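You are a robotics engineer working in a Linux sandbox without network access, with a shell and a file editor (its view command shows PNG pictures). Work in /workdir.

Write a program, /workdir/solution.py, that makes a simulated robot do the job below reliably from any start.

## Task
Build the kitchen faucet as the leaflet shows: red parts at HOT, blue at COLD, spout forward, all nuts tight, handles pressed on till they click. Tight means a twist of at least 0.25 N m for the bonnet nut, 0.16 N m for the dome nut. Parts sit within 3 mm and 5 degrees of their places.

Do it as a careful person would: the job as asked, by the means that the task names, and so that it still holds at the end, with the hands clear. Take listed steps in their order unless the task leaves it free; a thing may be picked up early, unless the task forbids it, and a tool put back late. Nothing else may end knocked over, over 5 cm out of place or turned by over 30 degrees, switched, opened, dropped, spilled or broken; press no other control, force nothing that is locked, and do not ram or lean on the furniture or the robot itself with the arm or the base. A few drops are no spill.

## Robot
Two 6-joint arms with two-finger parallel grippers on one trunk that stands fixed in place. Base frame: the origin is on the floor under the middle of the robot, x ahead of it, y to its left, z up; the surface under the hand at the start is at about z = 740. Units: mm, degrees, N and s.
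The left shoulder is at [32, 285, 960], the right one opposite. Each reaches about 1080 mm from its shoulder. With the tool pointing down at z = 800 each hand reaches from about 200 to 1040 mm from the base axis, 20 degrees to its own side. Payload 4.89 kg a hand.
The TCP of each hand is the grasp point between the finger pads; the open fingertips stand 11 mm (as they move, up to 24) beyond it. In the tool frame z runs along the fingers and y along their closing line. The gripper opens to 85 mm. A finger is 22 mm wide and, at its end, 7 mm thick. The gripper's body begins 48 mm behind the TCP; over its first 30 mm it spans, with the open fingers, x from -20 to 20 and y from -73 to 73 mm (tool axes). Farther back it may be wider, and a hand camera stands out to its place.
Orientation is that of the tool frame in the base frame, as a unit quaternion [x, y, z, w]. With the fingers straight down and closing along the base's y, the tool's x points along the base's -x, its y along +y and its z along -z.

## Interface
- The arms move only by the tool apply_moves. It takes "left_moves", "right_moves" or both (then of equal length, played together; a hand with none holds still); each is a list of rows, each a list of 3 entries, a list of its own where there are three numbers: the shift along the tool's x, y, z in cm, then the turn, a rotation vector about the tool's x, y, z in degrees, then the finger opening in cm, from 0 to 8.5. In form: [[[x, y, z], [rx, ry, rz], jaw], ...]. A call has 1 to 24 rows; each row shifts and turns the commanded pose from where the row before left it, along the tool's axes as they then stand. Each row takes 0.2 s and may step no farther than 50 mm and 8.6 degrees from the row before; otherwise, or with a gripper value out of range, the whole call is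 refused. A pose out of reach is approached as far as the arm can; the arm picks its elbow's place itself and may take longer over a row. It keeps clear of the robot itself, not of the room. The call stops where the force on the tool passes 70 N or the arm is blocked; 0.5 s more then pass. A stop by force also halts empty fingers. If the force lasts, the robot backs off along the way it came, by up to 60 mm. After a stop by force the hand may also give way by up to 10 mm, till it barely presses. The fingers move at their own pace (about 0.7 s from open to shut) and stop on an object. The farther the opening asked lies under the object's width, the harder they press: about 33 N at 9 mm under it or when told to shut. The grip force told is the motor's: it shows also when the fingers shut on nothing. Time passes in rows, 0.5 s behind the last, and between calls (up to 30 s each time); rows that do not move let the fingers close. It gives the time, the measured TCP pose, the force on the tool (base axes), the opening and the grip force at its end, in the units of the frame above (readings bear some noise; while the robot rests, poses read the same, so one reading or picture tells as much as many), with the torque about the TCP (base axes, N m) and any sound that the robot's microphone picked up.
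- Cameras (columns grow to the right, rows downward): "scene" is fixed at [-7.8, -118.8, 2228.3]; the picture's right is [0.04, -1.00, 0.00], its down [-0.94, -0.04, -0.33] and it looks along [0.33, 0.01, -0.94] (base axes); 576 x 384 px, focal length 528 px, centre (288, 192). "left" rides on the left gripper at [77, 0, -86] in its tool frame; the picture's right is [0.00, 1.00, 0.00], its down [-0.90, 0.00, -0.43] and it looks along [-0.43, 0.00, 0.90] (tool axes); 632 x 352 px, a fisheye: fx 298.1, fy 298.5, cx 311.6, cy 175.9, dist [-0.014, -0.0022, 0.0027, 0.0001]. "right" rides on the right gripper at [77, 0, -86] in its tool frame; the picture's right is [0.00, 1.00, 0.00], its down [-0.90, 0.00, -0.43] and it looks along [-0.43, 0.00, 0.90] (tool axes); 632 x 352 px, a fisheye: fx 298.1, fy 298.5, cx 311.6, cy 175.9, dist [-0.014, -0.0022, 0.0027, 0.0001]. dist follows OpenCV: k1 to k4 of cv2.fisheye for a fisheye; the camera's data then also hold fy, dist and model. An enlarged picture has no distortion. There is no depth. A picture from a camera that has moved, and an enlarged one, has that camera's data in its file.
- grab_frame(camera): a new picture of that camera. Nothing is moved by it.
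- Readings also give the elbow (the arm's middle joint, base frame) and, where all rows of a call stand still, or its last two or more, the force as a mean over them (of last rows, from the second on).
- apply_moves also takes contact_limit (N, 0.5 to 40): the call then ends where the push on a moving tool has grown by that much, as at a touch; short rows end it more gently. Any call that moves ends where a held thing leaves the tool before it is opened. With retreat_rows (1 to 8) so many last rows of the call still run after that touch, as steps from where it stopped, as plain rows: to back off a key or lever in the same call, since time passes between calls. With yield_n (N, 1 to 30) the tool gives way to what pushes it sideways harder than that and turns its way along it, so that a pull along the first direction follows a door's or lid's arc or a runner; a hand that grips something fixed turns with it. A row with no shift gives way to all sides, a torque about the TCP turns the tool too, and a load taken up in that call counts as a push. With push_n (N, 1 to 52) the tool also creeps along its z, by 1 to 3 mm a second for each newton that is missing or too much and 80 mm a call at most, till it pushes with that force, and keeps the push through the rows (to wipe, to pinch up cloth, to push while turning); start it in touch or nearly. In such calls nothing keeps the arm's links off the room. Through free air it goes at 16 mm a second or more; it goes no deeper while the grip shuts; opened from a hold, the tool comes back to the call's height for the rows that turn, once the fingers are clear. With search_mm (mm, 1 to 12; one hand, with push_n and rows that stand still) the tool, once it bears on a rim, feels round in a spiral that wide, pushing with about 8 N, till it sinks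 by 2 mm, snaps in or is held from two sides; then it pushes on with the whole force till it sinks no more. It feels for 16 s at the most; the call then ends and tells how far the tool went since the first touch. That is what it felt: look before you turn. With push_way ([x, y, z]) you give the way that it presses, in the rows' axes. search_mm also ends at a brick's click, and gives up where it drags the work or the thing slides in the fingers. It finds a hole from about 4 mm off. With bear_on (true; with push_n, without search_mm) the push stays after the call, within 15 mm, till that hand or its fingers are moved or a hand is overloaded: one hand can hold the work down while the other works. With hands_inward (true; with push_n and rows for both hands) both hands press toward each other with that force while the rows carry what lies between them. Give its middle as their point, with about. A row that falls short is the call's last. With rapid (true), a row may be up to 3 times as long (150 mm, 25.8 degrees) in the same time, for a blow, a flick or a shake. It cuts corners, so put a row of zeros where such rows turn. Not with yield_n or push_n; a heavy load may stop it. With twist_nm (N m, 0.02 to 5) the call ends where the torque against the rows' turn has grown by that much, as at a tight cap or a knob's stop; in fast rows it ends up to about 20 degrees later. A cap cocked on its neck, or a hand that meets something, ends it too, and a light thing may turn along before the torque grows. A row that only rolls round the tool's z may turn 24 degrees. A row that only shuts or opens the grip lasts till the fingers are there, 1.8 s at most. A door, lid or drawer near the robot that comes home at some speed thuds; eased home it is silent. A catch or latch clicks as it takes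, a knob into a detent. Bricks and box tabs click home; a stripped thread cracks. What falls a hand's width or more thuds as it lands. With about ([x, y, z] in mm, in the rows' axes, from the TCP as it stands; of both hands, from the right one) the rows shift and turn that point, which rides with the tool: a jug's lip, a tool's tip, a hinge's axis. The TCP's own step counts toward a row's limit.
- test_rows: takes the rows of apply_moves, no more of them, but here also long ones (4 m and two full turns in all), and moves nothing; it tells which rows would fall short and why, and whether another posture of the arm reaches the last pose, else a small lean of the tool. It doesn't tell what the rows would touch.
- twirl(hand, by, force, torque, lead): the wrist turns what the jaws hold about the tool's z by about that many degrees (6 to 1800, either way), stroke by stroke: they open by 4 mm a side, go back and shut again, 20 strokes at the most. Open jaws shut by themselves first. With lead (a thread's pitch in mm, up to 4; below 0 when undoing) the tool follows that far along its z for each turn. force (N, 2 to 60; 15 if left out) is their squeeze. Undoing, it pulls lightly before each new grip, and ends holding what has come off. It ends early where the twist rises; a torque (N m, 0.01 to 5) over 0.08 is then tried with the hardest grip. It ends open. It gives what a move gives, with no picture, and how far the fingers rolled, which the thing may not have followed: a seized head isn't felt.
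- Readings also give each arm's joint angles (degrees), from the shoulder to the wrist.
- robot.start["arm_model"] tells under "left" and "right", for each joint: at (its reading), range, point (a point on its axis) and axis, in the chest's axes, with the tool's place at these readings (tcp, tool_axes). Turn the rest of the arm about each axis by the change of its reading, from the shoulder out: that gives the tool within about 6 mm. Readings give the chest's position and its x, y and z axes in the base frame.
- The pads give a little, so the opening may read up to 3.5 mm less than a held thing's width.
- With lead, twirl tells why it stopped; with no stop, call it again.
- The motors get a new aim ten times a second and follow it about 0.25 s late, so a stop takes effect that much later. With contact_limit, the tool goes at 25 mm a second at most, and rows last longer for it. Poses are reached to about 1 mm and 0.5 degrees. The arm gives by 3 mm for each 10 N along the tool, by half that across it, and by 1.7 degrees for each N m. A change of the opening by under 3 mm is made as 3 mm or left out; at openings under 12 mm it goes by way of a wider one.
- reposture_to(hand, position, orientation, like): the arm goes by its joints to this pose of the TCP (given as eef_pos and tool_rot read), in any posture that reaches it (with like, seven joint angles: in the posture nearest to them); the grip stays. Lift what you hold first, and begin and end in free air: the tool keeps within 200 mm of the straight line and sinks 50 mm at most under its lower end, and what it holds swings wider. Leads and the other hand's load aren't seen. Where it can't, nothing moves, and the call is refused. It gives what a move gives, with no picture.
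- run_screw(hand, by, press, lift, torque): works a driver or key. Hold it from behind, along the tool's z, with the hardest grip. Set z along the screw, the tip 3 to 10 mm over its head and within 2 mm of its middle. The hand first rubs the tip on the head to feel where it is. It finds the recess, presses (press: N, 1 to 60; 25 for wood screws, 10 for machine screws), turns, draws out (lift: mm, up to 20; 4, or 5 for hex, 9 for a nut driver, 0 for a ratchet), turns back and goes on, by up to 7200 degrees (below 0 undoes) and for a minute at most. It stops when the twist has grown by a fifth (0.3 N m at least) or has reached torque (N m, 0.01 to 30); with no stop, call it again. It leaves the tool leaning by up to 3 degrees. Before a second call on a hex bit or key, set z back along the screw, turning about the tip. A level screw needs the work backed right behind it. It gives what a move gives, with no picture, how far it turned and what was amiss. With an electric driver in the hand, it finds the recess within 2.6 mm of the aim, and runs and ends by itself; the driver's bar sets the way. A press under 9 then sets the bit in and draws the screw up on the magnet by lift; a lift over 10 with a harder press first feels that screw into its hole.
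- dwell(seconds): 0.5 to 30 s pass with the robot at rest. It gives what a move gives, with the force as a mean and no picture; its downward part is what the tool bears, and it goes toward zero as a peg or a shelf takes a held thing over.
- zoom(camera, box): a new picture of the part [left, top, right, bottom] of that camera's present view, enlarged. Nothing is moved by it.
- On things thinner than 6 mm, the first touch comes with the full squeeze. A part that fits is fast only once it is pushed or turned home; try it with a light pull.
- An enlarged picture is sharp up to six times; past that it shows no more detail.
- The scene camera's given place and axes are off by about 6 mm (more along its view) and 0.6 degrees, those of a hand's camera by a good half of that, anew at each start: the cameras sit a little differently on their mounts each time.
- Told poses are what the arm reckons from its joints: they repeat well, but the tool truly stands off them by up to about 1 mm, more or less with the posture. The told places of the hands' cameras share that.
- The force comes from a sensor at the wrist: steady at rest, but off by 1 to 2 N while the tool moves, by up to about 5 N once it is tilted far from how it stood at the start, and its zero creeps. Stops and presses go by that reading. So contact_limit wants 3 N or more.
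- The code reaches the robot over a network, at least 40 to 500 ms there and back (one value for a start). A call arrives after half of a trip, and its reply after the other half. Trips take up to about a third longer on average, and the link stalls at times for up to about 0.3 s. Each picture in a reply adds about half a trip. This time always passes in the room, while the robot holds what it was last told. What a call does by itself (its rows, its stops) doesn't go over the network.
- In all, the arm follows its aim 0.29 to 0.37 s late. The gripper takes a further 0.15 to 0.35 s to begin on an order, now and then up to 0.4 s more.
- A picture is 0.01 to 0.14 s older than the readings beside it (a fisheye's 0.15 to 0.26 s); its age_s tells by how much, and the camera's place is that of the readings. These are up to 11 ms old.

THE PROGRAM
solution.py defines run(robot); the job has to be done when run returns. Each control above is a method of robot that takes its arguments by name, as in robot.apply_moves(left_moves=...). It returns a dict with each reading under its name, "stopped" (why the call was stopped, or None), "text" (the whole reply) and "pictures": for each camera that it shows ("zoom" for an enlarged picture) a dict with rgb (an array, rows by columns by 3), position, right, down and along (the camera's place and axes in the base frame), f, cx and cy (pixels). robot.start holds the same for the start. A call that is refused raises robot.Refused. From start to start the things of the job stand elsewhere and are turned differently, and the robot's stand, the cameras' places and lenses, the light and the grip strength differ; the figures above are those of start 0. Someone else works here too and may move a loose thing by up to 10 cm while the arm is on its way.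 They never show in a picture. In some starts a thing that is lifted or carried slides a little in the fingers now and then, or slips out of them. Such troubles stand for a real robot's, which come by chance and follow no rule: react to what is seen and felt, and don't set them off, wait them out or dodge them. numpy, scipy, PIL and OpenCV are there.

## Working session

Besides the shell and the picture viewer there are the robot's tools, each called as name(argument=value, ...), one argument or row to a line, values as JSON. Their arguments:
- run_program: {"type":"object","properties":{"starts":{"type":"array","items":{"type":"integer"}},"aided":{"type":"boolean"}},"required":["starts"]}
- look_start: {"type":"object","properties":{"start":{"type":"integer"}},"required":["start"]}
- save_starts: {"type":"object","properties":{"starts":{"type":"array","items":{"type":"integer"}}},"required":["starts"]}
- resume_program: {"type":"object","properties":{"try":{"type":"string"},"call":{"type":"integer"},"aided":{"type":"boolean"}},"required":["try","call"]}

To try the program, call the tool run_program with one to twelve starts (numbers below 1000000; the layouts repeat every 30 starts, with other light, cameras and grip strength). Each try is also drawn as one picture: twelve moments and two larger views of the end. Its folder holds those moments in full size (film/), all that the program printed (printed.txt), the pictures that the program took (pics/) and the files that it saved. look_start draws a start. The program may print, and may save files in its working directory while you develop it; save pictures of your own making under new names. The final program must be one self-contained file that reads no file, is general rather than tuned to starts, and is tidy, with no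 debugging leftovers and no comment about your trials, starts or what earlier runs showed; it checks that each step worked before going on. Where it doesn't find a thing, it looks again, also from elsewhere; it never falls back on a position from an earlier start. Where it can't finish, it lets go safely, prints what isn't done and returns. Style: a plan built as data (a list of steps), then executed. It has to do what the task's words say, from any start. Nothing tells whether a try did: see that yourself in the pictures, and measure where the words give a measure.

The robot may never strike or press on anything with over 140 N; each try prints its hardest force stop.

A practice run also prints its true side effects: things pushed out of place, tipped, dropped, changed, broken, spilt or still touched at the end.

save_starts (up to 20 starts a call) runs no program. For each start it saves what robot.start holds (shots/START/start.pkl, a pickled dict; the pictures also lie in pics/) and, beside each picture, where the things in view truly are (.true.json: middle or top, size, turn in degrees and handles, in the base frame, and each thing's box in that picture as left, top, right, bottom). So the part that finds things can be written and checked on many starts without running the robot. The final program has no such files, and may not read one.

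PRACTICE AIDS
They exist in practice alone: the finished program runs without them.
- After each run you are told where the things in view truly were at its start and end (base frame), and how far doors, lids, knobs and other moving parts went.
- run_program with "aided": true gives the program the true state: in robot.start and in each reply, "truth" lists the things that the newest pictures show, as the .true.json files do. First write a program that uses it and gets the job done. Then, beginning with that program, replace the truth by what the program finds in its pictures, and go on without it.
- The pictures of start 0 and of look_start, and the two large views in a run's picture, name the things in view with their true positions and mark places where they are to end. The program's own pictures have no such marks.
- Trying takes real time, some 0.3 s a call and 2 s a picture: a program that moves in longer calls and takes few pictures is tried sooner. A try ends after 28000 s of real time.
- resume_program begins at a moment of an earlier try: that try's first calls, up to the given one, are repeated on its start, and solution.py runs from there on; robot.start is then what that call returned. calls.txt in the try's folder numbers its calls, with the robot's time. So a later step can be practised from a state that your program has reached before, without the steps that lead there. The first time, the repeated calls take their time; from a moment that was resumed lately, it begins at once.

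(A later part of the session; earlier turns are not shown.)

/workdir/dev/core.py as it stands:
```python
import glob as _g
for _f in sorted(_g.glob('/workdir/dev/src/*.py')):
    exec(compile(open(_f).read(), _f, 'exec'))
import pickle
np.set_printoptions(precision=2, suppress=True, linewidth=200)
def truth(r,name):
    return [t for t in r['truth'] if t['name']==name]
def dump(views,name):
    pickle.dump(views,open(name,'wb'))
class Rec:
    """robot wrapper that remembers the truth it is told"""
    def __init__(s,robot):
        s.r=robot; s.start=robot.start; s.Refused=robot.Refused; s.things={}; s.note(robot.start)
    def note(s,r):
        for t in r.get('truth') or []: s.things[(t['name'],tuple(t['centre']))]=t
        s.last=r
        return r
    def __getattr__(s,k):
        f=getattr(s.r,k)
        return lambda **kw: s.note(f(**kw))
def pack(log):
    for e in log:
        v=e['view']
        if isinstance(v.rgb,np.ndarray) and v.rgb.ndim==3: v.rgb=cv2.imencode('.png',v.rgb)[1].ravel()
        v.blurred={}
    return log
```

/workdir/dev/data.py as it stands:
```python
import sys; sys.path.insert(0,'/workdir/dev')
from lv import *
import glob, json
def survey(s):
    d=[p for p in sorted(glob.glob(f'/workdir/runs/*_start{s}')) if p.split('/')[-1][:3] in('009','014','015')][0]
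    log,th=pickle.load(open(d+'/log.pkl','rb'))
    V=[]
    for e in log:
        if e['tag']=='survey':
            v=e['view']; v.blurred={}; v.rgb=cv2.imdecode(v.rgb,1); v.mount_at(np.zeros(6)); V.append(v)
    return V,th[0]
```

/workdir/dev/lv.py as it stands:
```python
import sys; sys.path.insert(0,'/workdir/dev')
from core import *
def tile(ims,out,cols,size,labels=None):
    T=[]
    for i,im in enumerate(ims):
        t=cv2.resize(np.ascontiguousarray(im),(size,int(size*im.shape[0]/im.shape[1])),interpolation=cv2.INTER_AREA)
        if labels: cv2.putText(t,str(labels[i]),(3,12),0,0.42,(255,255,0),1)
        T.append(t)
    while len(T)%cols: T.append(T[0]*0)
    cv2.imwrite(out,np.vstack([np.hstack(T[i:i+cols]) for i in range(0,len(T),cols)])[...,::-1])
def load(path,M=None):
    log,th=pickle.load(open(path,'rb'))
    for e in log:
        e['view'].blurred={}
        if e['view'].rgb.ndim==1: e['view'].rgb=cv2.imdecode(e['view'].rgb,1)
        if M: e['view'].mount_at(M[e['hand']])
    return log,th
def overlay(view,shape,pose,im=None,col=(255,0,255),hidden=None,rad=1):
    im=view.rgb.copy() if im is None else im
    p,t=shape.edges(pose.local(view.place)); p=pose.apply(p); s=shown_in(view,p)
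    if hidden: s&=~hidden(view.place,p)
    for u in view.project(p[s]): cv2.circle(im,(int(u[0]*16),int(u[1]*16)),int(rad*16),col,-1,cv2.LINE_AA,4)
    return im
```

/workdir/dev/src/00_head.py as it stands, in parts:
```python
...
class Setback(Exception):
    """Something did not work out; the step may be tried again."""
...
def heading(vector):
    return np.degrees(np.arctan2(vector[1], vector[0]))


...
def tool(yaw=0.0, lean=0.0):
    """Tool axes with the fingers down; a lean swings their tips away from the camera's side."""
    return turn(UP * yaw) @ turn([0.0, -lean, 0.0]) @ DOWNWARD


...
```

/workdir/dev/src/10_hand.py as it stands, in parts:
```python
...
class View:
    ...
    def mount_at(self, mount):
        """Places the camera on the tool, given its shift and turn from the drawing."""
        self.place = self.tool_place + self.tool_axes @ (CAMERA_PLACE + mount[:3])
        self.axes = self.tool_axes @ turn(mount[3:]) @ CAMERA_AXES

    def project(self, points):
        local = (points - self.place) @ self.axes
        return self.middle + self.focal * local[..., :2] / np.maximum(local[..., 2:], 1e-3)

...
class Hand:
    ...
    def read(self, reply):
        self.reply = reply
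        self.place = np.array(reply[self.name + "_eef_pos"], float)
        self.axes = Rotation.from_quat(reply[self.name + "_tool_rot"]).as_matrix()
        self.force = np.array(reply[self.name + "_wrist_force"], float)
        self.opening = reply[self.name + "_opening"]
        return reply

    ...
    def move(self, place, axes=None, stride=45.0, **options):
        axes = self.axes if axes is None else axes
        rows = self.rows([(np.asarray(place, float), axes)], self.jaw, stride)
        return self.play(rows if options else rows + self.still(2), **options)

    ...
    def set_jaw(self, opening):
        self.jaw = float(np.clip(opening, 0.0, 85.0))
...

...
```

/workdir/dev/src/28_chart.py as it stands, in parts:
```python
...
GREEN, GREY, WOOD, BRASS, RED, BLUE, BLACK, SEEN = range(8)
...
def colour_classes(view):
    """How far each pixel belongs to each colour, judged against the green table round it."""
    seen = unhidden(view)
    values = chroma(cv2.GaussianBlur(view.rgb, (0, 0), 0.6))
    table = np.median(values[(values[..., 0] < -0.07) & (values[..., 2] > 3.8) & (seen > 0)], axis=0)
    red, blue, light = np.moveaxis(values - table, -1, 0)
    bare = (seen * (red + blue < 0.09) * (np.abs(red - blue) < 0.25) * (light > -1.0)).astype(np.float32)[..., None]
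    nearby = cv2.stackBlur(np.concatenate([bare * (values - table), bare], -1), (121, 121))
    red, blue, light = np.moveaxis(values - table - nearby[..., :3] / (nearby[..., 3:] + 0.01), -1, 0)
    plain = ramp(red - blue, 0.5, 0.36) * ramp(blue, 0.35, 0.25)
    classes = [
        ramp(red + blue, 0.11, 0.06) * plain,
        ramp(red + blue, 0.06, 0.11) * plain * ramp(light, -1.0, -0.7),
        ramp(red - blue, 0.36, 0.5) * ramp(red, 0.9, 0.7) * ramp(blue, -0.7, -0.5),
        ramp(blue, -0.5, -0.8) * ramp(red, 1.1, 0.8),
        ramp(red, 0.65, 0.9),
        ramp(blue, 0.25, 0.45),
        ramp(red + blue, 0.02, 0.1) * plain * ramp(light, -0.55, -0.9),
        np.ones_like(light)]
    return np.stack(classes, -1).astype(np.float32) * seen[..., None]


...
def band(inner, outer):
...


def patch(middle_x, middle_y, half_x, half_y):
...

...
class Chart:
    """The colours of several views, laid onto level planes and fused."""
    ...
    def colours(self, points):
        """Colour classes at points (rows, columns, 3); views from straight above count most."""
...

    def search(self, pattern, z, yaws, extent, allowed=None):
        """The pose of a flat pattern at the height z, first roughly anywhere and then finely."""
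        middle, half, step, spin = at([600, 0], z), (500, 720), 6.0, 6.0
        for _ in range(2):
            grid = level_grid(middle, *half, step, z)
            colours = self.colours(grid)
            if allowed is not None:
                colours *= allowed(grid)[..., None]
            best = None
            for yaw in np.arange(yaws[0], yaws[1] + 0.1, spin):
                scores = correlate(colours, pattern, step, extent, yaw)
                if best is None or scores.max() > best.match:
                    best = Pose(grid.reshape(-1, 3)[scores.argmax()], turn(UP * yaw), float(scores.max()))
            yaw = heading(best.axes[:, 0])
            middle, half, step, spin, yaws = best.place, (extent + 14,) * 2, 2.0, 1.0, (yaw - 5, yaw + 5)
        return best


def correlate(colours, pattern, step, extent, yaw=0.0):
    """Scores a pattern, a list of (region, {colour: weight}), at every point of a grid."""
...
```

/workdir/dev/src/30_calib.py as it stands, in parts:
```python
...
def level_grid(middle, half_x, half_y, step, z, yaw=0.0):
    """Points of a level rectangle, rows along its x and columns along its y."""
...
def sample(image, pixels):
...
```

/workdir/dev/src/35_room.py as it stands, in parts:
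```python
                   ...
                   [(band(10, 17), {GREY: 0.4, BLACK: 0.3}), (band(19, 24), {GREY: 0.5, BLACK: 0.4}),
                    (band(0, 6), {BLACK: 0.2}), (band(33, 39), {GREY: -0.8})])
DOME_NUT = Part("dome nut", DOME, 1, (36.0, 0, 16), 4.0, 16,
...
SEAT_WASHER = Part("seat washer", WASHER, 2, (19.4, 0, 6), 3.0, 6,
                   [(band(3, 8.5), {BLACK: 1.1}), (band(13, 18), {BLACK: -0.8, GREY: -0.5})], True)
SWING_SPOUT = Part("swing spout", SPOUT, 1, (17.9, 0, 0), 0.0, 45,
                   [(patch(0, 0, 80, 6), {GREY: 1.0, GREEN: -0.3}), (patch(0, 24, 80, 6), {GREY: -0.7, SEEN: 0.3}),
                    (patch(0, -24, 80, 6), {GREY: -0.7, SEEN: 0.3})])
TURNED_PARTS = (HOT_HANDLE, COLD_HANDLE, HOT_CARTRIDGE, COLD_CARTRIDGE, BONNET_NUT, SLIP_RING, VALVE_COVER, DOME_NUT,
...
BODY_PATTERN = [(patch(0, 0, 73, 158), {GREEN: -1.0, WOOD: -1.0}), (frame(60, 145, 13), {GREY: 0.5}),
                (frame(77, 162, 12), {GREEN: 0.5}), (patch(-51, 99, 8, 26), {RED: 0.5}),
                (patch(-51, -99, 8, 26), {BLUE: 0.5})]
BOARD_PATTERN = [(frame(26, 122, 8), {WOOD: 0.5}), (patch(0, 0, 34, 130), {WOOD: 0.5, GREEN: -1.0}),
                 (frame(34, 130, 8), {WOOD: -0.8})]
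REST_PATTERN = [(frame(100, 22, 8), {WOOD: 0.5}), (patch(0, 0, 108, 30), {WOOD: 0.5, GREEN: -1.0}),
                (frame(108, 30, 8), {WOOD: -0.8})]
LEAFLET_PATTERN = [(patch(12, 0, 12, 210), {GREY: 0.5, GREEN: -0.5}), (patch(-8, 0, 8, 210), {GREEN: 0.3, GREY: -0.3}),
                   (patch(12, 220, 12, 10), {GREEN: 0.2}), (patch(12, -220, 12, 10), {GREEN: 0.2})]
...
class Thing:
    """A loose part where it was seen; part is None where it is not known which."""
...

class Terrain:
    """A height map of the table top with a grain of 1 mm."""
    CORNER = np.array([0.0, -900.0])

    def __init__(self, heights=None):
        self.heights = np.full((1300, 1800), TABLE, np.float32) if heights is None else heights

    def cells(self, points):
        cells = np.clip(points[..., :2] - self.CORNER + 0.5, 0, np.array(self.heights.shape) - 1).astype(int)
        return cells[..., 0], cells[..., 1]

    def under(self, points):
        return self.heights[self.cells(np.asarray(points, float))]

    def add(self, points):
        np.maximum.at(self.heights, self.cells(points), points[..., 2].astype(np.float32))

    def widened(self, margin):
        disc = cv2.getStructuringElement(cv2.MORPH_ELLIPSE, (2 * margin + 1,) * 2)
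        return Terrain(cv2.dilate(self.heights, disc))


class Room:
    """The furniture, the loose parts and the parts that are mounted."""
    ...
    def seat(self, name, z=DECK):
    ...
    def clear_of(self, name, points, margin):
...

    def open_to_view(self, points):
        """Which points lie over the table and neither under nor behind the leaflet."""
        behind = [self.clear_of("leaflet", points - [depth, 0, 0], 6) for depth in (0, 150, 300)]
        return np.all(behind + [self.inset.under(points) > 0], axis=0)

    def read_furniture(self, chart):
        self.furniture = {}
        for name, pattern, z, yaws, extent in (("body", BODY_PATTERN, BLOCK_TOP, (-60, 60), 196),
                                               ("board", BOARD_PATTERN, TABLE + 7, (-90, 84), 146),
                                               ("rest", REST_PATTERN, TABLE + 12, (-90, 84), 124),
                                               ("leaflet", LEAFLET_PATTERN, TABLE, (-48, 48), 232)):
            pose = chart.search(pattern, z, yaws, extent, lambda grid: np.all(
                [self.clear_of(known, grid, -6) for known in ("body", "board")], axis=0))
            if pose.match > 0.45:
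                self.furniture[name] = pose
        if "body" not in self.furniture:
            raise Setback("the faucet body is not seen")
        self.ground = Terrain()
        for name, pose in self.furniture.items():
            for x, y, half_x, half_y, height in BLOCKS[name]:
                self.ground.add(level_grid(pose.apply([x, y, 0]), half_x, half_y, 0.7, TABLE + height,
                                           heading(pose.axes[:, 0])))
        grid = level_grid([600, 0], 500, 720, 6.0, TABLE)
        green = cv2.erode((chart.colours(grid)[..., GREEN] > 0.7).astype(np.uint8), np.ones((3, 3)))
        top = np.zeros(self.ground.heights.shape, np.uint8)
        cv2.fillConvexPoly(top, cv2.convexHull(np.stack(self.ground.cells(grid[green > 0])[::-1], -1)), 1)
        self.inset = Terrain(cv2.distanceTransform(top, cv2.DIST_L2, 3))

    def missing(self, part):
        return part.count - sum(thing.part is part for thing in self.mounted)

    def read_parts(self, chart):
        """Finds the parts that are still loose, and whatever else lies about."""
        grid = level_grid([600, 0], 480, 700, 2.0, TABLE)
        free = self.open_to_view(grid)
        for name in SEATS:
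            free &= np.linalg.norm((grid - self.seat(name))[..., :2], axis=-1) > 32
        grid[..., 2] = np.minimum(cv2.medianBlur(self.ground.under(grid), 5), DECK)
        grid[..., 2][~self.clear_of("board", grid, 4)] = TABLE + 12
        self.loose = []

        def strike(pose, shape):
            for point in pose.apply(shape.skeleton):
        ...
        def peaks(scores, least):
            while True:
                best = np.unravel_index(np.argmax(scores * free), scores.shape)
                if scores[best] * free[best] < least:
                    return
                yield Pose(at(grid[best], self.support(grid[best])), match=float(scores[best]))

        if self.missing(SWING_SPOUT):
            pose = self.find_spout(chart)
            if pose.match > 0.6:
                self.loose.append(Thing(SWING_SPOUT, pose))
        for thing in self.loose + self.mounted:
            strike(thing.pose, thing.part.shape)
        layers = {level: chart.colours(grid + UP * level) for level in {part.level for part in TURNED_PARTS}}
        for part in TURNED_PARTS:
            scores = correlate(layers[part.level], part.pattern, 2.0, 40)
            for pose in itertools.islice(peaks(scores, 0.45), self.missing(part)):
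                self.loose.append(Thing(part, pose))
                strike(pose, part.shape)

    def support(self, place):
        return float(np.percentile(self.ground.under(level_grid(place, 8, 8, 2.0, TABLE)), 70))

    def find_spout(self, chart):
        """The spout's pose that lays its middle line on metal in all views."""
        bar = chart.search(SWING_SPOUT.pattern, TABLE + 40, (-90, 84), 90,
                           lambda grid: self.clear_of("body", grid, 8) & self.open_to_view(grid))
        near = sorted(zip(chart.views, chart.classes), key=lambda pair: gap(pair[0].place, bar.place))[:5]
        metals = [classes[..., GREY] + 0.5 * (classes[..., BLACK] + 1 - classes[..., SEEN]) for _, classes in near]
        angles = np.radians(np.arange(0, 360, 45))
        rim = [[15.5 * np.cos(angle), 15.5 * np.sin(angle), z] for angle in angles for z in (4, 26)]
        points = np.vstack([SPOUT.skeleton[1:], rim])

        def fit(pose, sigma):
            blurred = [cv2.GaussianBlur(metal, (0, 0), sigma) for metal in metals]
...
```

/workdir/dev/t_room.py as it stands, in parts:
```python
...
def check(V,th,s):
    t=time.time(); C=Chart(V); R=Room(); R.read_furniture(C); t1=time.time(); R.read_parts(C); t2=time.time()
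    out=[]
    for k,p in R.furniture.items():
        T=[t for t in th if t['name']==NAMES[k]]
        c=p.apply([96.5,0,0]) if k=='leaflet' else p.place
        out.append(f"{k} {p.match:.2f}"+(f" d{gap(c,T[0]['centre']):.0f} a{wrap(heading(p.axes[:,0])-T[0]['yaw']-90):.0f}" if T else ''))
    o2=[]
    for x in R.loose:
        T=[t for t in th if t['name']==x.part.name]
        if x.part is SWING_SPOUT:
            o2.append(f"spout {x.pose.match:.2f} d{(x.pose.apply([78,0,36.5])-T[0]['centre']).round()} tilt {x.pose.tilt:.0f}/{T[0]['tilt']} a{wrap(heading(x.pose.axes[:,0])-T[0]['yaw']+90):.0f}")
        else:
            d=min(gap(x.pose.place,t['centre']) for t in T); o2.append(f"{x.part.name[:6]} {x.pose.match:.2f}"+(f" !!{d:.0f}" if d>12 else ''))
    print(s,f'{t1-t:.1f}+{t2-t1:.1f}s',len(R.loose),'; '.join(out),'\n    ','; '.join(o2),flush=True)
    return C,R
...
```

```bash
cd /workdir && python3 - <<'E'
p='/workdir/dev/src/28_chart.py'
s=open(p).read()
s=s.replace("colours *= allowed(grid)[..., None]","colours[~allowed(grid)] = np.eye(SEEN + 1)[GREY]")
open(p,'w').write(s)
p='/workdir/dev/src/35_room.py'
s=open(p).read()
s=s.replace('''[(patch(0, 0, 80, 6), {GREY: 1.0, GREEN: -0.3}), (patch(0, 24, 80, 6), {GREY: -0.7, SEEN: 0.3}),
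                    (patch(0, -24, 80, 6), {GREY: -0.7, SEEN: 0.3})])''','''[(patch(0, 0, 80, 6), {GREY: 1.0}), (patch(0, 24, 80, 6), {GREY: -1.0}),
                    (patch(0, -24, 80, 6), {GREY: -1.0})])''')
open(p,'w').write(s)
p='/workdir/dev/data.py'
s=open(p).read()
s=s.replace("    V=[]\n","    V=[]\n    M=pickle.load(open(d+'/M.pkl','rb')) if os.path.exists(d+'/M.pkl') else None\n").replace("v.mount_at(np.zeros(6))","v.mount_at(M[e['hand']] if M else np.zeros(6))").replace("import glob, json","import glob, json, os")
open(p,'w').write(s)
E
(python3 dev/t_room.py 3 5 6 7 > /tmp/o1 2>&1 & python3 dev/t_room.py 9 11 10 15 > /tmp/o2 2>&1; wait; cat /tmp/o1 /tmp/o2 )
cat > /tmp/a.py <<'E'
import sys; sys.path.insert(0,'/workdir/dev')
from data import *
pal=np.array([[0,110,0],[230,230,230],[130,70,30],[255,200,0],[255,0,0],[0,60,255],[255,0,255],[0,0,0]],float)
ims=[]
for s in (3,5,7,11):
    V,th=survey(s); C=Chart(V)
    for t in th:
        if t['name']=='seat washer' and t['centre'][2]>744:
            g=level_grid(t['centre'],40,40,0.5,t['centre'][2]+3)
            for v in sorted(V,key=lambda v:gap(v.place,t['centre']))[:3]:
                ims.append(sample(v.rgb,v.project(g))[::-1,::-1])
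            ims.append(np.clip(C.colours(g)@pal,0,255)[::-1,::-1].astype(np.uint8))
tile(ims,'/tmp/s.png',8,200)
E
python3 /tmp/a.py
```

```text
3 2.1+2.9s 14 body 1.14 d1 a0; board 0.80 d0 a0; rest 0.77 d1 a0; leaflet 1.16 d3 a0 
     spout 0.80 d[ 623.  531. -349.] tilt 131/17 a95; hot ha 1.13; cold h 1.14; hot ca 1.10; cold c 0.81; bonnet 0.98; bonnet 0.97; slip r 0.97; slip r 0.88; valve  0.96; valve  0.95; dome n 0.99; seat w 0.94; seat w 0.90
5 2.0+3.0s 14 body 1.07 d1 a0; board 0.78 d1 a0; rest 0.78 d0 a0; leaflet 1.15 d2 a0 
     spout 0.67 d[-1. -1.  4.] tilt 15/17 a0; hot ha 1.05; cold h 1.12; hot ca 1.12; cold c 0.74; bonnet 0.98; bonnet 0.85; slip r 0.90; slip r 0.82; valve  0.95; valve  0.93; dome n 0.99; seat w 1.06; seat w 1.05
6 2.0+2.4s 13 body 0.80 d1 a-1; board 0.86 d1 a0; rest 0.93 d1 a0; leaflet 0.94 
     hot ha 1.17; cold h 1.20; hot ca 1.15; cold c 0.81; bonnet 0.95; bonnet 0.76; slip r 0.99; slip r 0.98; valve  1.03; valve  1.02; dome n 1.00; seat w 1.03; seat w 0.99
7 2.0+2.8s 14 body 1.03 d1 a-1; board 0.83 d1 a0; rest 0.85 d1 a0; leaflet 1.09 d2 a1 
     spout 0.79 d[-2.  1.  6.] tilt 2/2 a2; hot ha 1.19; cold h 1.16; hot ca 1.19; cold c 0.76; bonnet 0.97; bonnet 0.96; slip r 1.00; slip r 0.99; valve  1.05; valve  1.02; dome n 0.98; seat w 1.02; seat w 0.70 !!858
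9 2.1+2.9s 14 body 1.13 d3 a0; board 0.82 d1 a-1; rest 0.86 d2 a0; leaflet 1.12 d0 a0 
     spout 0.74 d[-1. -0.  3.] tilt 75/96 a157; hot ha 1.12; cold h 1.18; hot ca 1.14; cold c 0.73; bonnet 0.98; bonnet 0.97; slip r 1.00; slip r 1.00; valve  1.01; valve  0.97; dome n 1.00; seat w 1.07; seat w 1.05
11 2.0+2.9s 14 body 1.19 d2 a0; board 0.82 d1 a0; rest 0.89 d3 a0; leaflet 1.11 d2 a0 
     spout 0.67 d[ 615.  836. -116.] tilt 61/24 a118; hot ha 1.19; cold h 1.16; hot ca 1.17; cold c 0.85; bonnet 0.99; bonnet 0.97; slip r 0.99; slip r 0.96; valve  0.97; valve  0.96; dome n 0.98; seat w 1.03; seat w 0.97
10 2.0+2.9s 14 body 1.10 d8 a0; board 0.76 d10 a0; rest 0.80 d1 a0; leaflet 1.04 
     spout 0.77 d[ 0. -1.  5.] tilt 21/12 a4; hot ha 1.13; cold h 1.15; hot ca 1.09; cold c 0.66; bonnet 0.95; bonnet 0.89; slip r 0.99; slip r 0.97; valve  0.91; valve  0.91; dome n 1.00; seat w 0.99; seat w 0.99
15 2.0+2.9s 14 body 0.98 d5 a0; board 0.84 d6 a0; rest 0.88 d4 a0; leaflet 1.15 d4 a0 
     spout 0.74 d[4. 1. 9.] tilt 12/12 a3; hot ha 1.09; cold h 1.19; hot ca 1.07; cold c 0.82; bonnet 0.98; bonnet 0.97; slip r 1.00; slip r 0.98; valve  1.01; valve  1.00; dome n 0.99; seat w 1.04; seat w 1.02
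```

View /tmp/s.png

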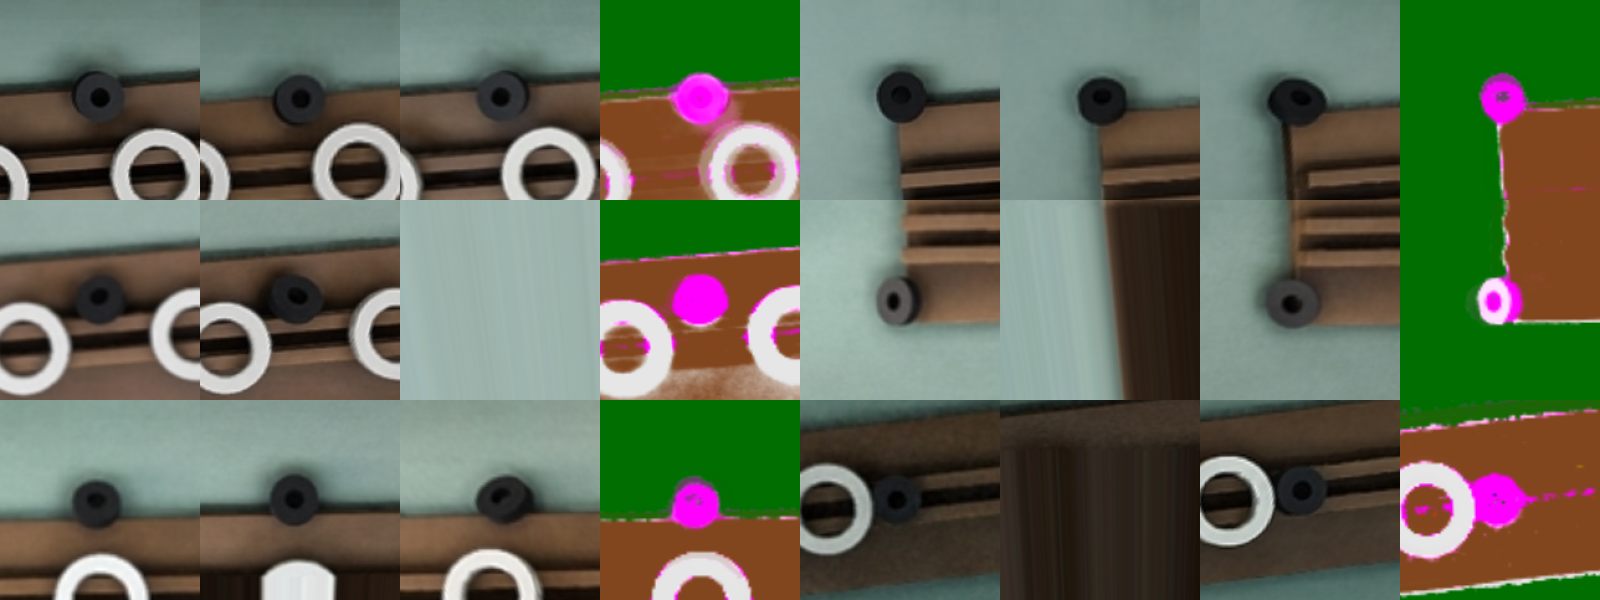

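```bash
cd /workdir && python3 - <<'E'
p='/workdir/dev/src/35_room.py'
s=open(p).read()
a=s.index('        grid = level_grid([600, 0], 500, 720, 6.0, TABLE)'); b=s.index('    def missing')
s=s[:a]+'''        grid = level_grid([649, 0], 648, 898, 4.0, TABLE + 10)
        colours = chart.colours(grid)
        bulky = (colours[..., GREEN] + colours[..., WOOD] < 0.4) & self.clear_of("body", grid, 16)
        bulky = ndimage.binary_opening(bulky, disc(8), border_value=1) | ~self.clear_of("leaflet", grid, 0)
        regions, _ = ndimage.label(~bulky)
        table = regions == np.bincount(regions[~bulky]).argmax()
        inset = 4.0 * ndimage.distance_transform_edt(table & (grid[..., 0] < self.seat("POST")[0] + 330))
        self.inset = Terrain(cv2.resize(inset, self.ground.heights.shape[::-1]))

'''+s[b:]
a=s.index('    def open_to_view'); b=s.index('    def read_furniture')
s=s[:a]+s[b:]
s=s.replace("free = self.open_to_view(grid)","free = self.inset.under(grid) > 8")
s=s.replace('self.open_to_view(grid))','(self.inset.under(grid) > 8))')
s=s.replace('''        disc = cv2.getStructuringElement(cv2.MORPH_ELLIPSE, (2 * margin + 1,) * 2)
        return Terrain(cv2.dilate(self.heights, disc))''','''        return Terrain(cv2.dilate(self.heights, disc(margin)))''')
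s=s.replace('''class Terrain:''','''def disc(radius):
    return cv2.getStructuringElement(cv2.MORPH_ELLIPSE, (2 * radius + 1, 2 * radius + 1))


class Terrain:''')
s=s.replace('''[(band(3, 8.5), {BLACK: 1.1}), (band(13, 18), {BLACK: -0.8, GREY: -0.5})], True)''','''[(band(0, 8), {BLACK: 1.1, GREY: 0.6}), (band(13, 18), {BLACK: -1.0, GREY: -1.0})], True)''')
s=s.replace('''[(patch(0, 0, 80, 6), {GREY: 1.0}), (patch(0, 24, 80, 6), {GREY: -1.0}),
                    (patch(0, -24, 80, 6), {GREY: -1.0})])''','''[(patch(0, 0, 80, 10), {GREY: 1.3}), (patch(0, 28, 80, 6), {GREY: -1.3}),
                    (patch(0, -28, 80, 6), {GREY: -1.3})])''')
s=s.replace("if pose.match > 0.6:","if pose.match > 0.4:")
open(p,'w').write(s)
E
(python3 dev/t_room.py 0 1 2 3 4 5 6 7 8 9 > /tmp/o1 2>&1 & python3 dev/t_room.py 10 11 12 13 14 15 16 17 18 19 > /tmp/o2 2>&1; wait; cat /tmp/o1 /tmp/o2 | grep -v body | sed 's/; hot ha.*slip r \(.*\); slip/ .. slip/'; grep -c '!!' /tmp/o1 /tmp/o2)
```

```text
     spout 0.67 d[ 4. -4. -2.] tilt 14/17 a1 .. slip r 0.65; valve  0.97; valve  0.96; dome n 0.99; seat w 1.02; seat w 0.98
     spout 0.71 d[0. 1. 8.] tilt 18/17 a1 .. slip r 1.00; valve  1.01 !!617; valve  0.99 !!611; dome n 1.00; seat w 1.06; seat w 0.96
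     spout 0.77 d[0. 3. 6.] tilt 7/12 a0 .. slip r 0.96; valve  1.06; valve  1.03; dome n 0.99; seat w 1.03; seat w 1.00
     spout 0.71 d[ 1. -0.  4.] tilt 15/17 a1 .. slip r 0.88; valve  0.96; valve  0.95; dome n 0.99; seat w 1.01; seat w 0.99
     spout 0.73 d[ 7. -2. 11.] tilt 11/5 a-3 .. slip r 0.72; valve  1.01; valve  0.98; dome n 1.00; seat w 1.04; seat w 1.02
     spout 0.67 d[-1. -1.  4.] tilt 15/17 a0 .. slip r 0.82; valve  0.95; valve  0.93; dome n 0.99; seat w 1.06; seat w 0.97
     spout 0.60 d[ 172. -629. -162.] tilt 123/90 a-102 .. slip r 0.98; valve  1.03; valve  1.02; dome n 1.00; seat w 1.07; seat w 1.04
     spout 0.79 d[-2.  1.  6.] tilt 2/2 a2 .. slip r 0.99; valve  1.05; valve  1.02; dome n 0.98; seat w 1.03; seat w 1.01
     spout 0.62 d[9. 1. 7.] tilt 10/7 a-2 .. slip r 0.94; valve  0.96; valve  0.63 !!124; dome n 0.99; seat w 1.07; seat w 1.01
     spout 0.74 d[-2. -0.  7.] tilt 72/96 a157 .. slip r 1.00; valve  1.01; valve  0.97; dome n 1.00; seat w 1.04; seat w 0.98
     spout 0.77 d[ 1. -1.  5.] tilt 21/12 a4 .. slip r 0.97; valve  0.91; valve  0.91; dome n 1.00; seat w 1.04; seat w 1.00
     spout 0.62 d[ 1. -4. -6.] tilt 16/24 a1 .. slip r 0.96; valve  0.97; valve  0.96; dome n 0.98; seat w 0.97; seat w 0.87
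     spout 0.68 d[ 1. -7. -4.] tilt 19/12 a0 .. slip r 0.93; valve  0.99; valve  0.99; dome n 0.98; seat w 1.06; seat w 1.02
     spout 0.76 d[-4. -2. -2.] tilt 13/12 a-1 .. slip r 0.98; valve  0.98; valve  0.94; dome n 1.00; seat w 1.04; seat w 1.04
     spout 0.71 d[ 8.  4. 15.] tilt 25/17 a5 .. slip r 0.63; valve  0.99; valve  0.96; dome n 0.99; seat w 1.03; seat w 0.85
     spout 0.74 d[4. 1. 9.] tilt 12/12 a3 .. slip r 0.98; valve  1.01; valve  1.00; dome n 0.99; seat w 1.07; seat w 1.01
     spout 0.73 d[-1. -1.  8.] tilt 15/12 a1 .. slip r 0.97; valve  1.00; valve  0.99; dome n 1.00; seat w 1.08; seat w 1.06
     spout 0.70 d[  346. -1357. -1023.] tilt 69/12 a131 .. slip r 0.82 !!530; valve  1.09; valve  0.94; dome n 0.98; seat w 1.07; seat w 0.82
     spout 0.74 d[-3. -0.  9.] tilt 11/12 a-1 .. slip r 0.91; valve  0.93; valve  0.90; dome n 0.99; seat w 1.03; seat w 0.85
     spout 0.70 d[-1. -3.  7.] tilt 16/17 a2 .. slip r 0.99; valve  1.01; valve  1.00; dome n 1.00; seat w 1.02; seat w 0.99
/tmp/o1:2
/tmp/o2:1
```

```bash
cd /workdir && cat > /tmp/a.py <<'E'
import sys; sys.path.insert(0,'/workdir/dev')
from data import *
pal=np.array([[0,110,0],[230,230,230],[130,70,30],[255,200,0],[255,0,0],[0,60,255],[255,0,255],[0,0,0]],float)
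ims=[]
for s in (1,8,17,6):
    V,th=survey(s); C=Chart(V); R=Room(); R.read_furniture(C)
    g=level_grid([600,0],480,700,2,780)
    im=np.clip(C.colours(g)@pal,0,255); im[R.inset.under(g)<=8]*=0.5
    bar=C.search(SWING_SPOUT.pattern, TABLE + 40, (-90, 84), 90, lambda grid: R.clear_of("body", grid, 8) & (R.inset.under(grid) > 8))
    print(s,bar.place,heading(bar.axes[:,0]),bar.match)
    ims.append(im[::-1,::-1].astype(np.uint8))
tile(ims,'/tmp/s.png',2,700)
E
python3 /tmp/a.py
```

```text
1 [ 352. -320.  780.] 19.0 0.9159561395645142
8 [ 768. -402.  780.] -10.999999999999998 0.867000162601471
17 [ 704. -796.  780.] -5.0 0.049746960401535034
6 [ 980. -546.  780.] -84.99999999999999 0.12286817282438278
```

View /tmp/s.png

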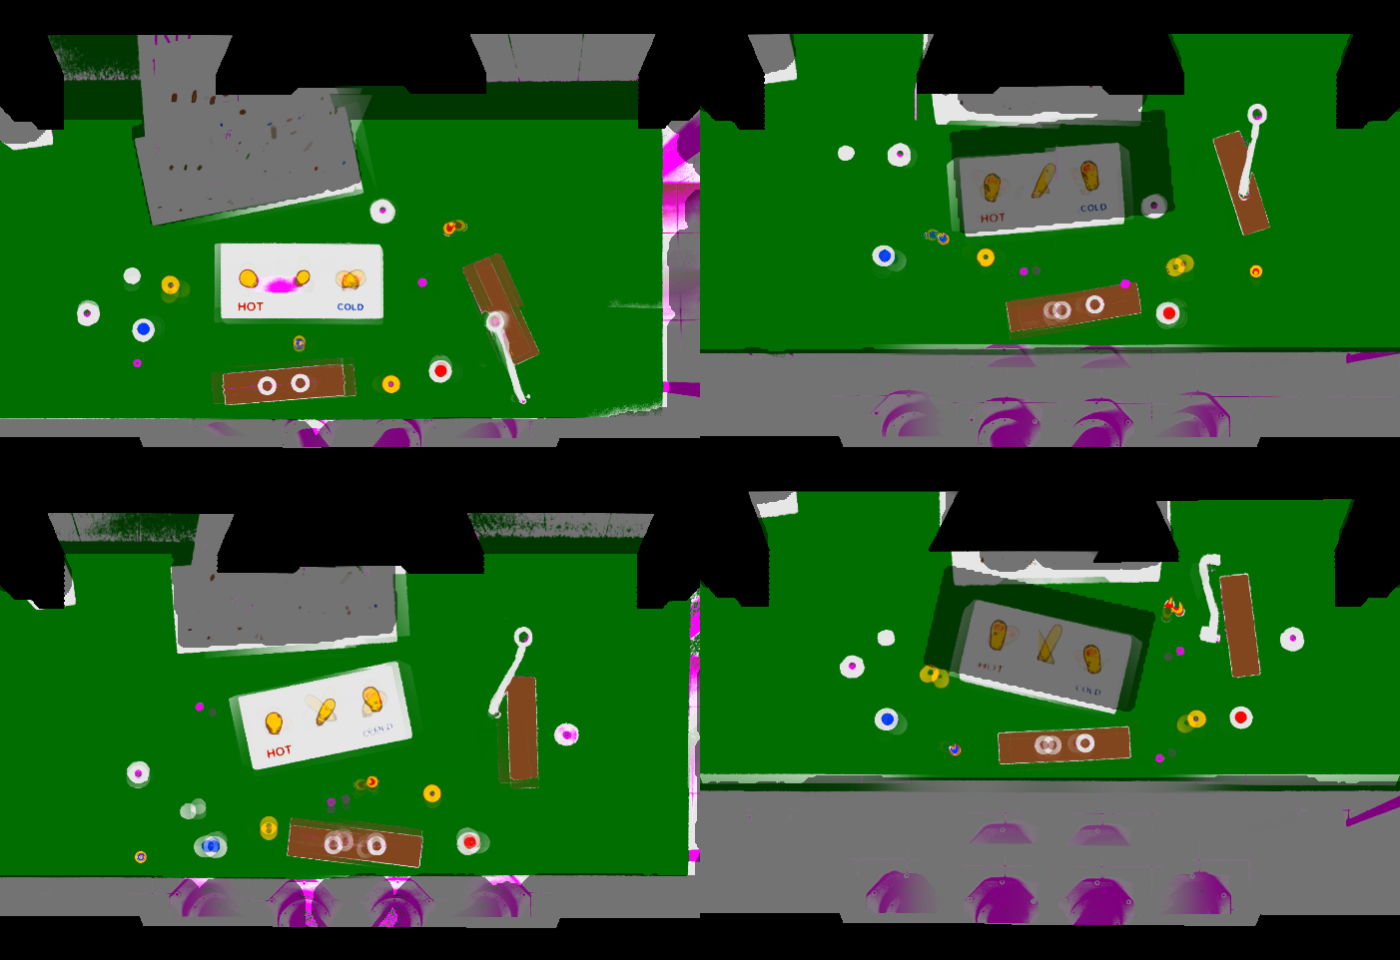

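```bash
cd /workdir && python3 - <<'E'
p='/workdir/dev/src/28_chart.py'
s=open(p).read()
s=s.replace('''            if allowed is not None:
                colours[~allowed(grid)] = np.eye(SEEN + 1)[GREY]
            best = None''','''            barred, best = ~allowed(grid), None''')
s=s.replace("scores = correlate(colours, pattern, step, extent, yaw)\n","scores = correlate(colours, pattern, step, extent, yaw) - barred\n").replace("allowed=None","allowed")
s=s.replace('''    red, blue, light = np.moveaxis(values - table, -1, 0)
    bare = (seen * (red + blue < 0.09) * (np.abs(red - blue) < 0.25) * (light > -1.0)).astype(np.float32)[..., None]
    nearby = cv2.stackBlur(np.concatenate([bare * (values - table), bare], -1), (121, 121))
    red, blue, light = np.moveaxis(values - table - nearby[..., :3] / (nearby[..., 3:] + 0.01), -1, 0)
''','''    values = values - table
    red, blue, light = np.moveaxis(values, -1, 0)
    for _ in range(2):
        bare = (seen * (red + blue < 0.08) * (np.abs(red - blue) < 0.25) * (light > -1.0)).astype(np.float32)
        nearby = cv2.stackBlur(np.dstack([bare[..., None] * values, bare]), (121, 121))
        red, blue, light = np.moveaxis(values - nearby[..., :3] / (nearby[..., 3:] + 0.02), -1, 0)
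''')
open(p,'w').write(s)
p='/workdir/dev/src/35_room.py'
s=open(p).read()
a=s.index('        self.furniture = {}\n'); b=s.index('        self.ground = Terrain()\n        for name')
s=s[:a]+'''        self.furniture = {}

        def find(name, pattern, z, yaws, extent, allowed):
            pose = chart.search(pattern, z, yaws, extent, allowed)
            if pose.match > 0.45:
                self.furniture[name] = pose

        find("body", BODY_PATTERN, BLOCK_TOP, (-60, 60), 196, lambda grid: grid[..., 0] > 250)
        if "body" not in self.furniture:
            raise Setback("the faucet body is not seen")
        find("board", BOARD_PATTERN, TABLE + 7, (-90, 84), 146, lambda grid: self.clear_of("body", grid, 20))
        find("rest", REST_PATTERN, TABLE + 12, (-90, 84), 124, lambda grid: self.clear_of("board", grid, 20))
        find("leaflet", LEAFLET_PATTERN, TABLE, (-48, 48), 232, lambda grid: grid[..., 0] > self.seat("POST")[0])
'''+s[b:]
s=s.replace("(self.inset.under(grid) > 8))","(self.inset.under(grid) > 25))")
s=s.replace("(band(0, 6), {BLACK: 0.2}), (band(33, 39), {GREY: -0.8})])","(band(0, 6), {BLACK: 0.2}), (band(33, 39), {GREEN: 0.8, WOOD: 0.8}), (band(0, 9), {SEEN: -0.8})])")
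s=s.replace('''                strike(pose, part.shape)

''','''                strike(pose, part.shape)
        anything = [(band(0, 9), {SEEN: 1.0, GREEN: -1.0, WOOD: -1.0}), (band(34, 40), {SEEN: -1.0, GREEN: 1.0, WOOD: 1.0})]
        for pose in itertools.islice(peaks(correlate(layers[16], anything, 2.0, 40), 0.4), 5):
            self.loose.append(Thing(None, pose))
            strike(pose, COVER)

''')
open(p,'w').write(s)
p='/workdir/dev/t_room.py'
s=open(p).read()
s=s.replace("    for x in R.loose:\n","    for x in R.loose:\n        if x.part is None: o2.append(f'STRAY {x.pose.place} {x.pose.match:.2f}'); continue\n")
open(p,'w').write(s)
E
(python3 dev/t_room.py 0 1 2 3 4 5 6 7 8 9 > /tmp/o1 2>&1 & python3 dev/t_room.py 10 11 12 13 14 15 16 17 18 19 > /tmp/o2 2>&1; wait; cat /tmp/o1 /tmp/o2 | grep -v body | sed 's/; hot ha.*slip r \(.*\); slip/ .. slip/'; grep -c '!!' /tmp/o1 /tmp/o2; grep -h body /tmp/o1 /tmp/o2 | sed -n '7p;9p')
```

```text
     spout 0.67 d[ 4. -4. -2.] tilt 14/17 a0 .. slip r 0.65; valve  0.97; valve  0.96; dome n 0.99; seat w 1.02; seat w 0.98; STRAY [482. 148. 776.] 0.68; STRAY [856. 522. 740.] 0.66; STRAY [ 482. -154.  776.] 0.66; STRAY [ 606. -160.  776.] 0.61; STRAY [610. 142. 776.] 0.58
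     spout 0.70 d[0. 1. 8.] tilt 18/17 a1 .. slip r 1.00; valve  0.98; valve  0.94; dome n 1.00; seat w 1.06; seat w 0.96; STRAY [812. 614. 740.] 0.78; STRAY [454. 246. 776.] 0.63; STRAY [450. -48. 776.] 0.63; STRAY [580. 246. 776.] 0.60; STRAY [578. -48. 776.] 0.58
     spout 0.77 d[0. 3. 6.] tilt 7/12 a0 .. slip r 0.96; valve  1.06; valve  1.03; dome n 0.99; seat w 1.03; seat w 1.00; STRAY [ 824. -692.  740.] 0.88; STRAY [ 724. -692.  740.] 0.85; STRAY [810. 566. 740.] 0.67; STRAY [476. -82. 776.] 0.65; STRAY [476. 216. 776.] 0.64
     spout 0.71 d[ 1. -1.  4.] tilt 15/17 a1 .. slip r 0.88; valve  0.96; valve  0.95; dome n 0.99; seat w 1.01; seat w 0.99; STRAY [758. 694. 740.] 0.75; STRAY [686. 694. 740.] 0.72; STRAY [534. 694. 740.] 0.71; STRAY [ 450. -198.  776.] 0.66; STRAY [450.  96. 776.] 0.65
     spout 0.73 d[ 7. -2. 11.] tilt 11/5 a-2 .. slip r 0.72; valve  1.01; valve  0.98; dome n 1.00; seat w 1.04; seat w 1.02; STRAY [526. 114. 776.] 0.68; STRAY [ 538. -186.  776.] 0.65; STRAY [910. 234. 740.] 0.65; STRAY [862. 514. 740.] 0.64; STRAY [654. 118. 776.] 0.58
     spout 0.67 d[-1. -1.  4.] tilt 15/17 a0 .. slip r 0.84; valve  0.95; valve  0.93; dome n 0.99; seat w 1.06; seat w 0.98; STRAY [394. 136. 776.] 0.65; STRAY [ 402. -164.  776.] 0.64; STRAY [518. 140. 776.] 0.63; STRAY [762. 518. 740.] 0.62; STRAY [ 528. -160.  776.] 0.62
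     spout 0.65 d[-1.  2.  7.] tilt 87/90 a-88 .. slip r 0.98; valve  1.03; valve  1.02; dome n 1.00; seat w 1.07; seat w 1.04; STRAY [904. 174. 740.] 0.86; STRAY [ 910. -214.  740.] 0.84; STRAY [1050.  520.  740.] 0.77; STRAY [908. 128. 740.] 0.75; STRAY [908.  42. 740.] 0.73
     spout 0.79 d[-2.  1.  6.] tilt 2/2 a2 .. slip r 0.99; valve  1.05; valve  1.02; dome n 0.98; seat w 1.03; seat w 1.00; STRAY [ 734. -672.  740.] 0.84; STRAY [ 678. -692.  740.] 0.67; STRAY [762. 618. 740.] 0.66; STRAY [428. 244. 776.] 0.65; STRAY [440. -44. 776.] 0.61
     spout 0.62 d[10.  1.  7.] tilt 9/7 a-2 .. slip r 0.94; valve  1.01; valve  0.96; dome n 0.99; seat w 1.07; seat w 1.01; STRAY [ 862. -178.  740.] 0.75; STRAY [950. 522. 740.] 0.66; STRAY [628. 164. 776.] 0.65; STRAY [ 652. -140.  776.] 0.61; STRAY [ 802. -112.  740.] 0.57
     spout 0.74 d[-2. -0.  7.] tilt 72/96 a157 .. slip r 1.00; valve  1.01; valve  0.97; dome n 1.00; seat w 1.04; seat w 0.98; STRAY [416. 170. 776.] 0.66; STRAY [ 406. -132.  776.] 0.64; STRAY [ 530. -138.  776.] 0.62; STRAY [542. 164. 776.] 0.61; STRAY [762. 518. 740.] 0.59
     spout 0.77 d[ 0. -1.  5.] tilt 21/12 a4 .. slip r 0.97; valve  0.92; valve  0.91; dome n 1.00; seat w 1.04; seat w 1.00; STRAY [ 760. -694.  740.] 0.73; STRAY [806. 578. 740.] 0.71; STRAY [482. 176. 776.] 0.66; STRAY [ 474. -132.  776.] 0.66; STRAY [ 600. -138.  776.] 0.60
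     spout 0.62 d[ 1. -2. -0.] tilt 12/24 a0 .. slip r 0.96; valve  0.97; valve  0.96; dome n 0.98; seat w 0.97; seat w 0.87; STRAY [272. 694. 740.] 0.78; STRAY [318. 694. 740.] 0.76; STRAY [522. 694. 740.] 0.70; STRAY [466. 108. 776.] 0.67; STRAY [554. 694. 740.] 0.65
     spout 0.68 d[ 1. -7. -5.] tilt 22/12 a-0 .. slip r 0.92; valve  0.99; valve  0.99; dome n 0.98; seat w 1.06; seat w 1.02; STRAY [734. 692. 740.] 0.89; STRAY [676. 692. 740.] 0.89; STRAY [828. 690. 740.] 0.85; STRAY [528. 692. 740.] 0.70; STRAY [258. 690. 740.] 0.70
     spout 0.76 d[-4. -1. -1.] tilt 13/12 a-2 .. slip r 0.98; valve  0.98; valve  0.94; dome n 1.00; seat w 1.04; seat w 1.04; STRAY [430. 128. 776.] 0.66; STRAY [ 428. -176.  776.] 0.65; STRAY [556. 130. 776.] 0.62; STRAY [ 550. -170.  776.] 0.61; STRAY [806. 518. 740.] 0.51
     spout 0.72 d[ 9.  4. 14.] tilt 24/17 a4 .. slip r 0.64; valve  0.99; valve  0.96; dome n 0.99; seat w 1.03; seat w 0.85; STRAY [410. 148. 776.] 0.67; STRAY [ 482. -142.  776.] 0.65; STRAY [532. 176. 776.] 0.62; STRAY [762. 518. 740.] 0.62; STRAY [ 556. -466.  752.] 0.57
     spout 0.74 d[4. 1. 9.] tilt 13/12 a3 .. slip r 0.98; valve  1.02; valve  1.00; dome n 0.99; seat w 1.07; seat w 1.01; STRAY [ 758. -662.  740.] 0.86; STRAY [ 778. -692.  740.] 0.82; STRAY [814. 610. 740.] 0.73; STRAY [452. 240. 776.] 0.63; STRAY [452. -56. 776.] 0.62
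     spout 0.73 d[-1. -1.  8.] tilt 15/12 a1 .. slip r 0.97; valve  1.00; valve  0.99; dome n 1.00; seat w 1.08; seat w 1.05; STRAY [ 546. -694.  740.] 0.71; STRAY [ 716. -694.  740.] 0.71; STRAY [ 808. -694.  740.] 0.68; STRAY [432. 186. 776.] 0.66; STRAY [758. 566. 740.] 0.64
     spout 0.68 d[ 9. -8.  6.] tilt 8/12 a2 .. slip r 0.70; valve  1.09; valve  0.94; dome n 0.98; seat w 1.07; seat w 0.82; STRAY [854. 566. 740.] 0.87; STRAY [512. 184. 776.] 0.65; STRAY [722. -80. 740.] 0.65; STRAY [ 578. -114.  776.] 0.63; STRAY [632. 214. 776.] 0.57
     spout 0.74 d[-3. -0.  9.] tilt 12/12 a-1 .. slip r 0.92; valve  0.93; valve  0.91; dome n 0.99; seat w 1.03; seat w 0.85; STRAY [444. 278. 776.] 0.65; STRAY [ 828. -652.  740.] 0.65; STRAY [472. -10. 776.] 0.63; STRAY [ 728. -654.  740.] 0.62; STRAY [758. 610. 740.] 0.62
     spout 0.70 d[-1. -3.  7.] tilt 16/17 a2 .. slip r 0.99; valve  1.01; valve  1.00; dome n 1.00; seat w 1.02; seat w 0.99; STRAY [490. 178. 776.] 0.67; STRAY [806. 570. 740.] 0.66; STRAY [ 728. -696.  740.] 0.64; STRAY [ 466. -130.  776.] 0.62; STRAY [ 558. -694.  740.] 0.62
/tmp/o1:0
/tmp/o2:0
6 2.3+3.2s 19 body 0.80 d1 a-1; board 0.86 d1 a0; rest 0.93 d1 a0; leaflet 1.10 
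8 2.4+3.3s 19 body 0.91 d4 a2; board 0.82 d4 a0; rest 0.81 d3 a1; leaflet 1.02 
```

```bash
cd /workdir && cat > solution.py <<'E'
import sys
sys.path.insert(0,'/workdir/dev')
from core import *
def run(robot):
    robot=Rec(robot)
    L,R=Hand(robot,'left'),Hand(robot,'right')
    L.move([430,430,1080],tool()); H=R; H.set_jaw(0)
    for name,p,d in (('body',[700,-100,785],[-70,0,0]),('board',[470,60,774.5],[-85,0,0]),('rest',[600,-350,772],[0,-60,0])):
        if name=='body': p=[650,-100,785]; d=[-30,0,0]
        if name=='board': p=[440,-30,772]; d=[-50,0,0]
        H.move(at(p,900),tool()); H.move(p); r=H.move(np.array(p)+d,stride=3,contact_limit=35); print(name,H.place,H.force,r['stopped'])
        H.move(p); H.move(at(p,900))
    R.move([430,-430,1080],tool())
    r=robot.grab_frame(camera='scene'); print([(t['name'],t['centre'],t['yaw']) for t in r['truth'] if t['name'] in('faucet body','washer board','spout rest','leaflet')])
E
```

```text
(no output)
```

run_program(
  starts=[0],
  aided=true,
)

```text
start 0: the program ran to its end; ended at 43 s after 19 calls; force stops 0; side effects: none; picture: runs/016_start0/film.png
truly, at the start (base frame, mm): faucet body middle [550.0, -6.0, 789.0], turned -92.0 degrees; seat washer middle [649.0, 276.0, 743.0], turned 86.0 degrees; hot cartridge middle [448.0, -299.0, 763.0], turned 35.0 degrees; valve cover middle [539.0, 249.0, 758.0], turned -104.0 degrees; seat washer middle [422.0, -232.0, 743.0], turned -57.0 degrees; cold cartridge middle [433.0, 389.0, 763.0], turned -40.0 degrees; valve cover middle [737.0, -255.0, 758.0], turned 166.0 degrees; slip ring middle [386.0, 95.0, 757.0], turned -90.0 degrees; swing spout middle [669.0, -508.0, 775.0], turned 0.0 degrees; slip ring middle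 [386.0, 25.0, 757.0], turned -90.0 degrees; bonnet nut middle [386.0, 233.0, 747.0], turned -74.0 degrees; hot handle middle [368.0, -357.0, 753.0], turned -131.0 degrees; bonnet nut middle [356.0, -142.0, 747.0], turned -54.0 degrees; cold handle middle [444.0, 307.0, 753.0], turned -100.0 degrees; dome nut middle [675.0, 349.0, 751.0], turned -85.0 degrees; spout rest middle [620.0, -428.0, 763.0], turned -105.0 degrees
truly, at the end (base frame, mm): faucet body middle [545.0, -7.0, 789.0], turned -93.0 degrees; seat washer middle [649.0, 276.0, 743.0], turned 86.0 degrees; hot cartridge middle [448.0, -299.0, 763.0], turned 35.0 degrees; valve cover middle [539.0, 249.0, 758.0], turned -104.0 degrees; seat washer middle [422.0, -232.0, 743.0], turned -57.0 degrees; cold cartridge middle [433.0, 389.0, 763.0], turned -40.0 degrees; valve cover middle [737.0, -255.0, 758.0], turned 166.0 degrees; slip ring middle [378.0, 96.0, 757.0], turned -94.0 degrees; swing spout middle [670.0, -518.0, 775.0], turned 0.0 degrees; slip ring middle [373.0, 26.0, 757.0], turned -94.0 degrees; bonnet nut middle [386.0, 233.0, 747.0], turned -74.0 degrees; hot handle middle [368.0, -357.0, 753.0], turned -131.0 degrees; bonnet nut middle [356.0, -142.0, 747.0], turned -54.0 degrees; cold handle middle [444.0, 307.0, 753.0], turned -100.0 degrees; dome nut middle [675.0, 349.0, 751.0], turned -85.0 degrees; spout rest middle [616.0, -449.0, 763.0], turned -97.0 degrees
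body [ 626.  -100.8  787.5] [14.3 -3.5  1.3] None
board [389.8 -30.  772.5] [ 0.1  0.  -0.3] None
rest [ 600.5 -409.9  772.4] [0.2 0.7 0.2] None
[('faucet body', [545.0, -7.0, 789.0], -93.0), ('spout rest', [616.0, -449.0, 763.0], -97.0)]
```

```bash
cd /workdir && cat > /tmp/a.py <<'E'
import sys; sys.path.insert(0,'/workdir/dev')
from lv import *
ims=[];lab=[]
for r in ('010','012'):
    log,(th,M,S)=load(f'/workdir/runs/{r}_start0/log.pkl')
    for e in log:
        if e['tag'] in('done',) or (e['tag']=='over' and len(ims)<9): ims.append(e['view'].rgb); lab.append(e['tag'])
tile([cv2.resize(i,(400,400)) for i in ims],'/tmp/s.png',6,330,lab)
E
python3 /tmp/a.py
```

```text
(no output)
```

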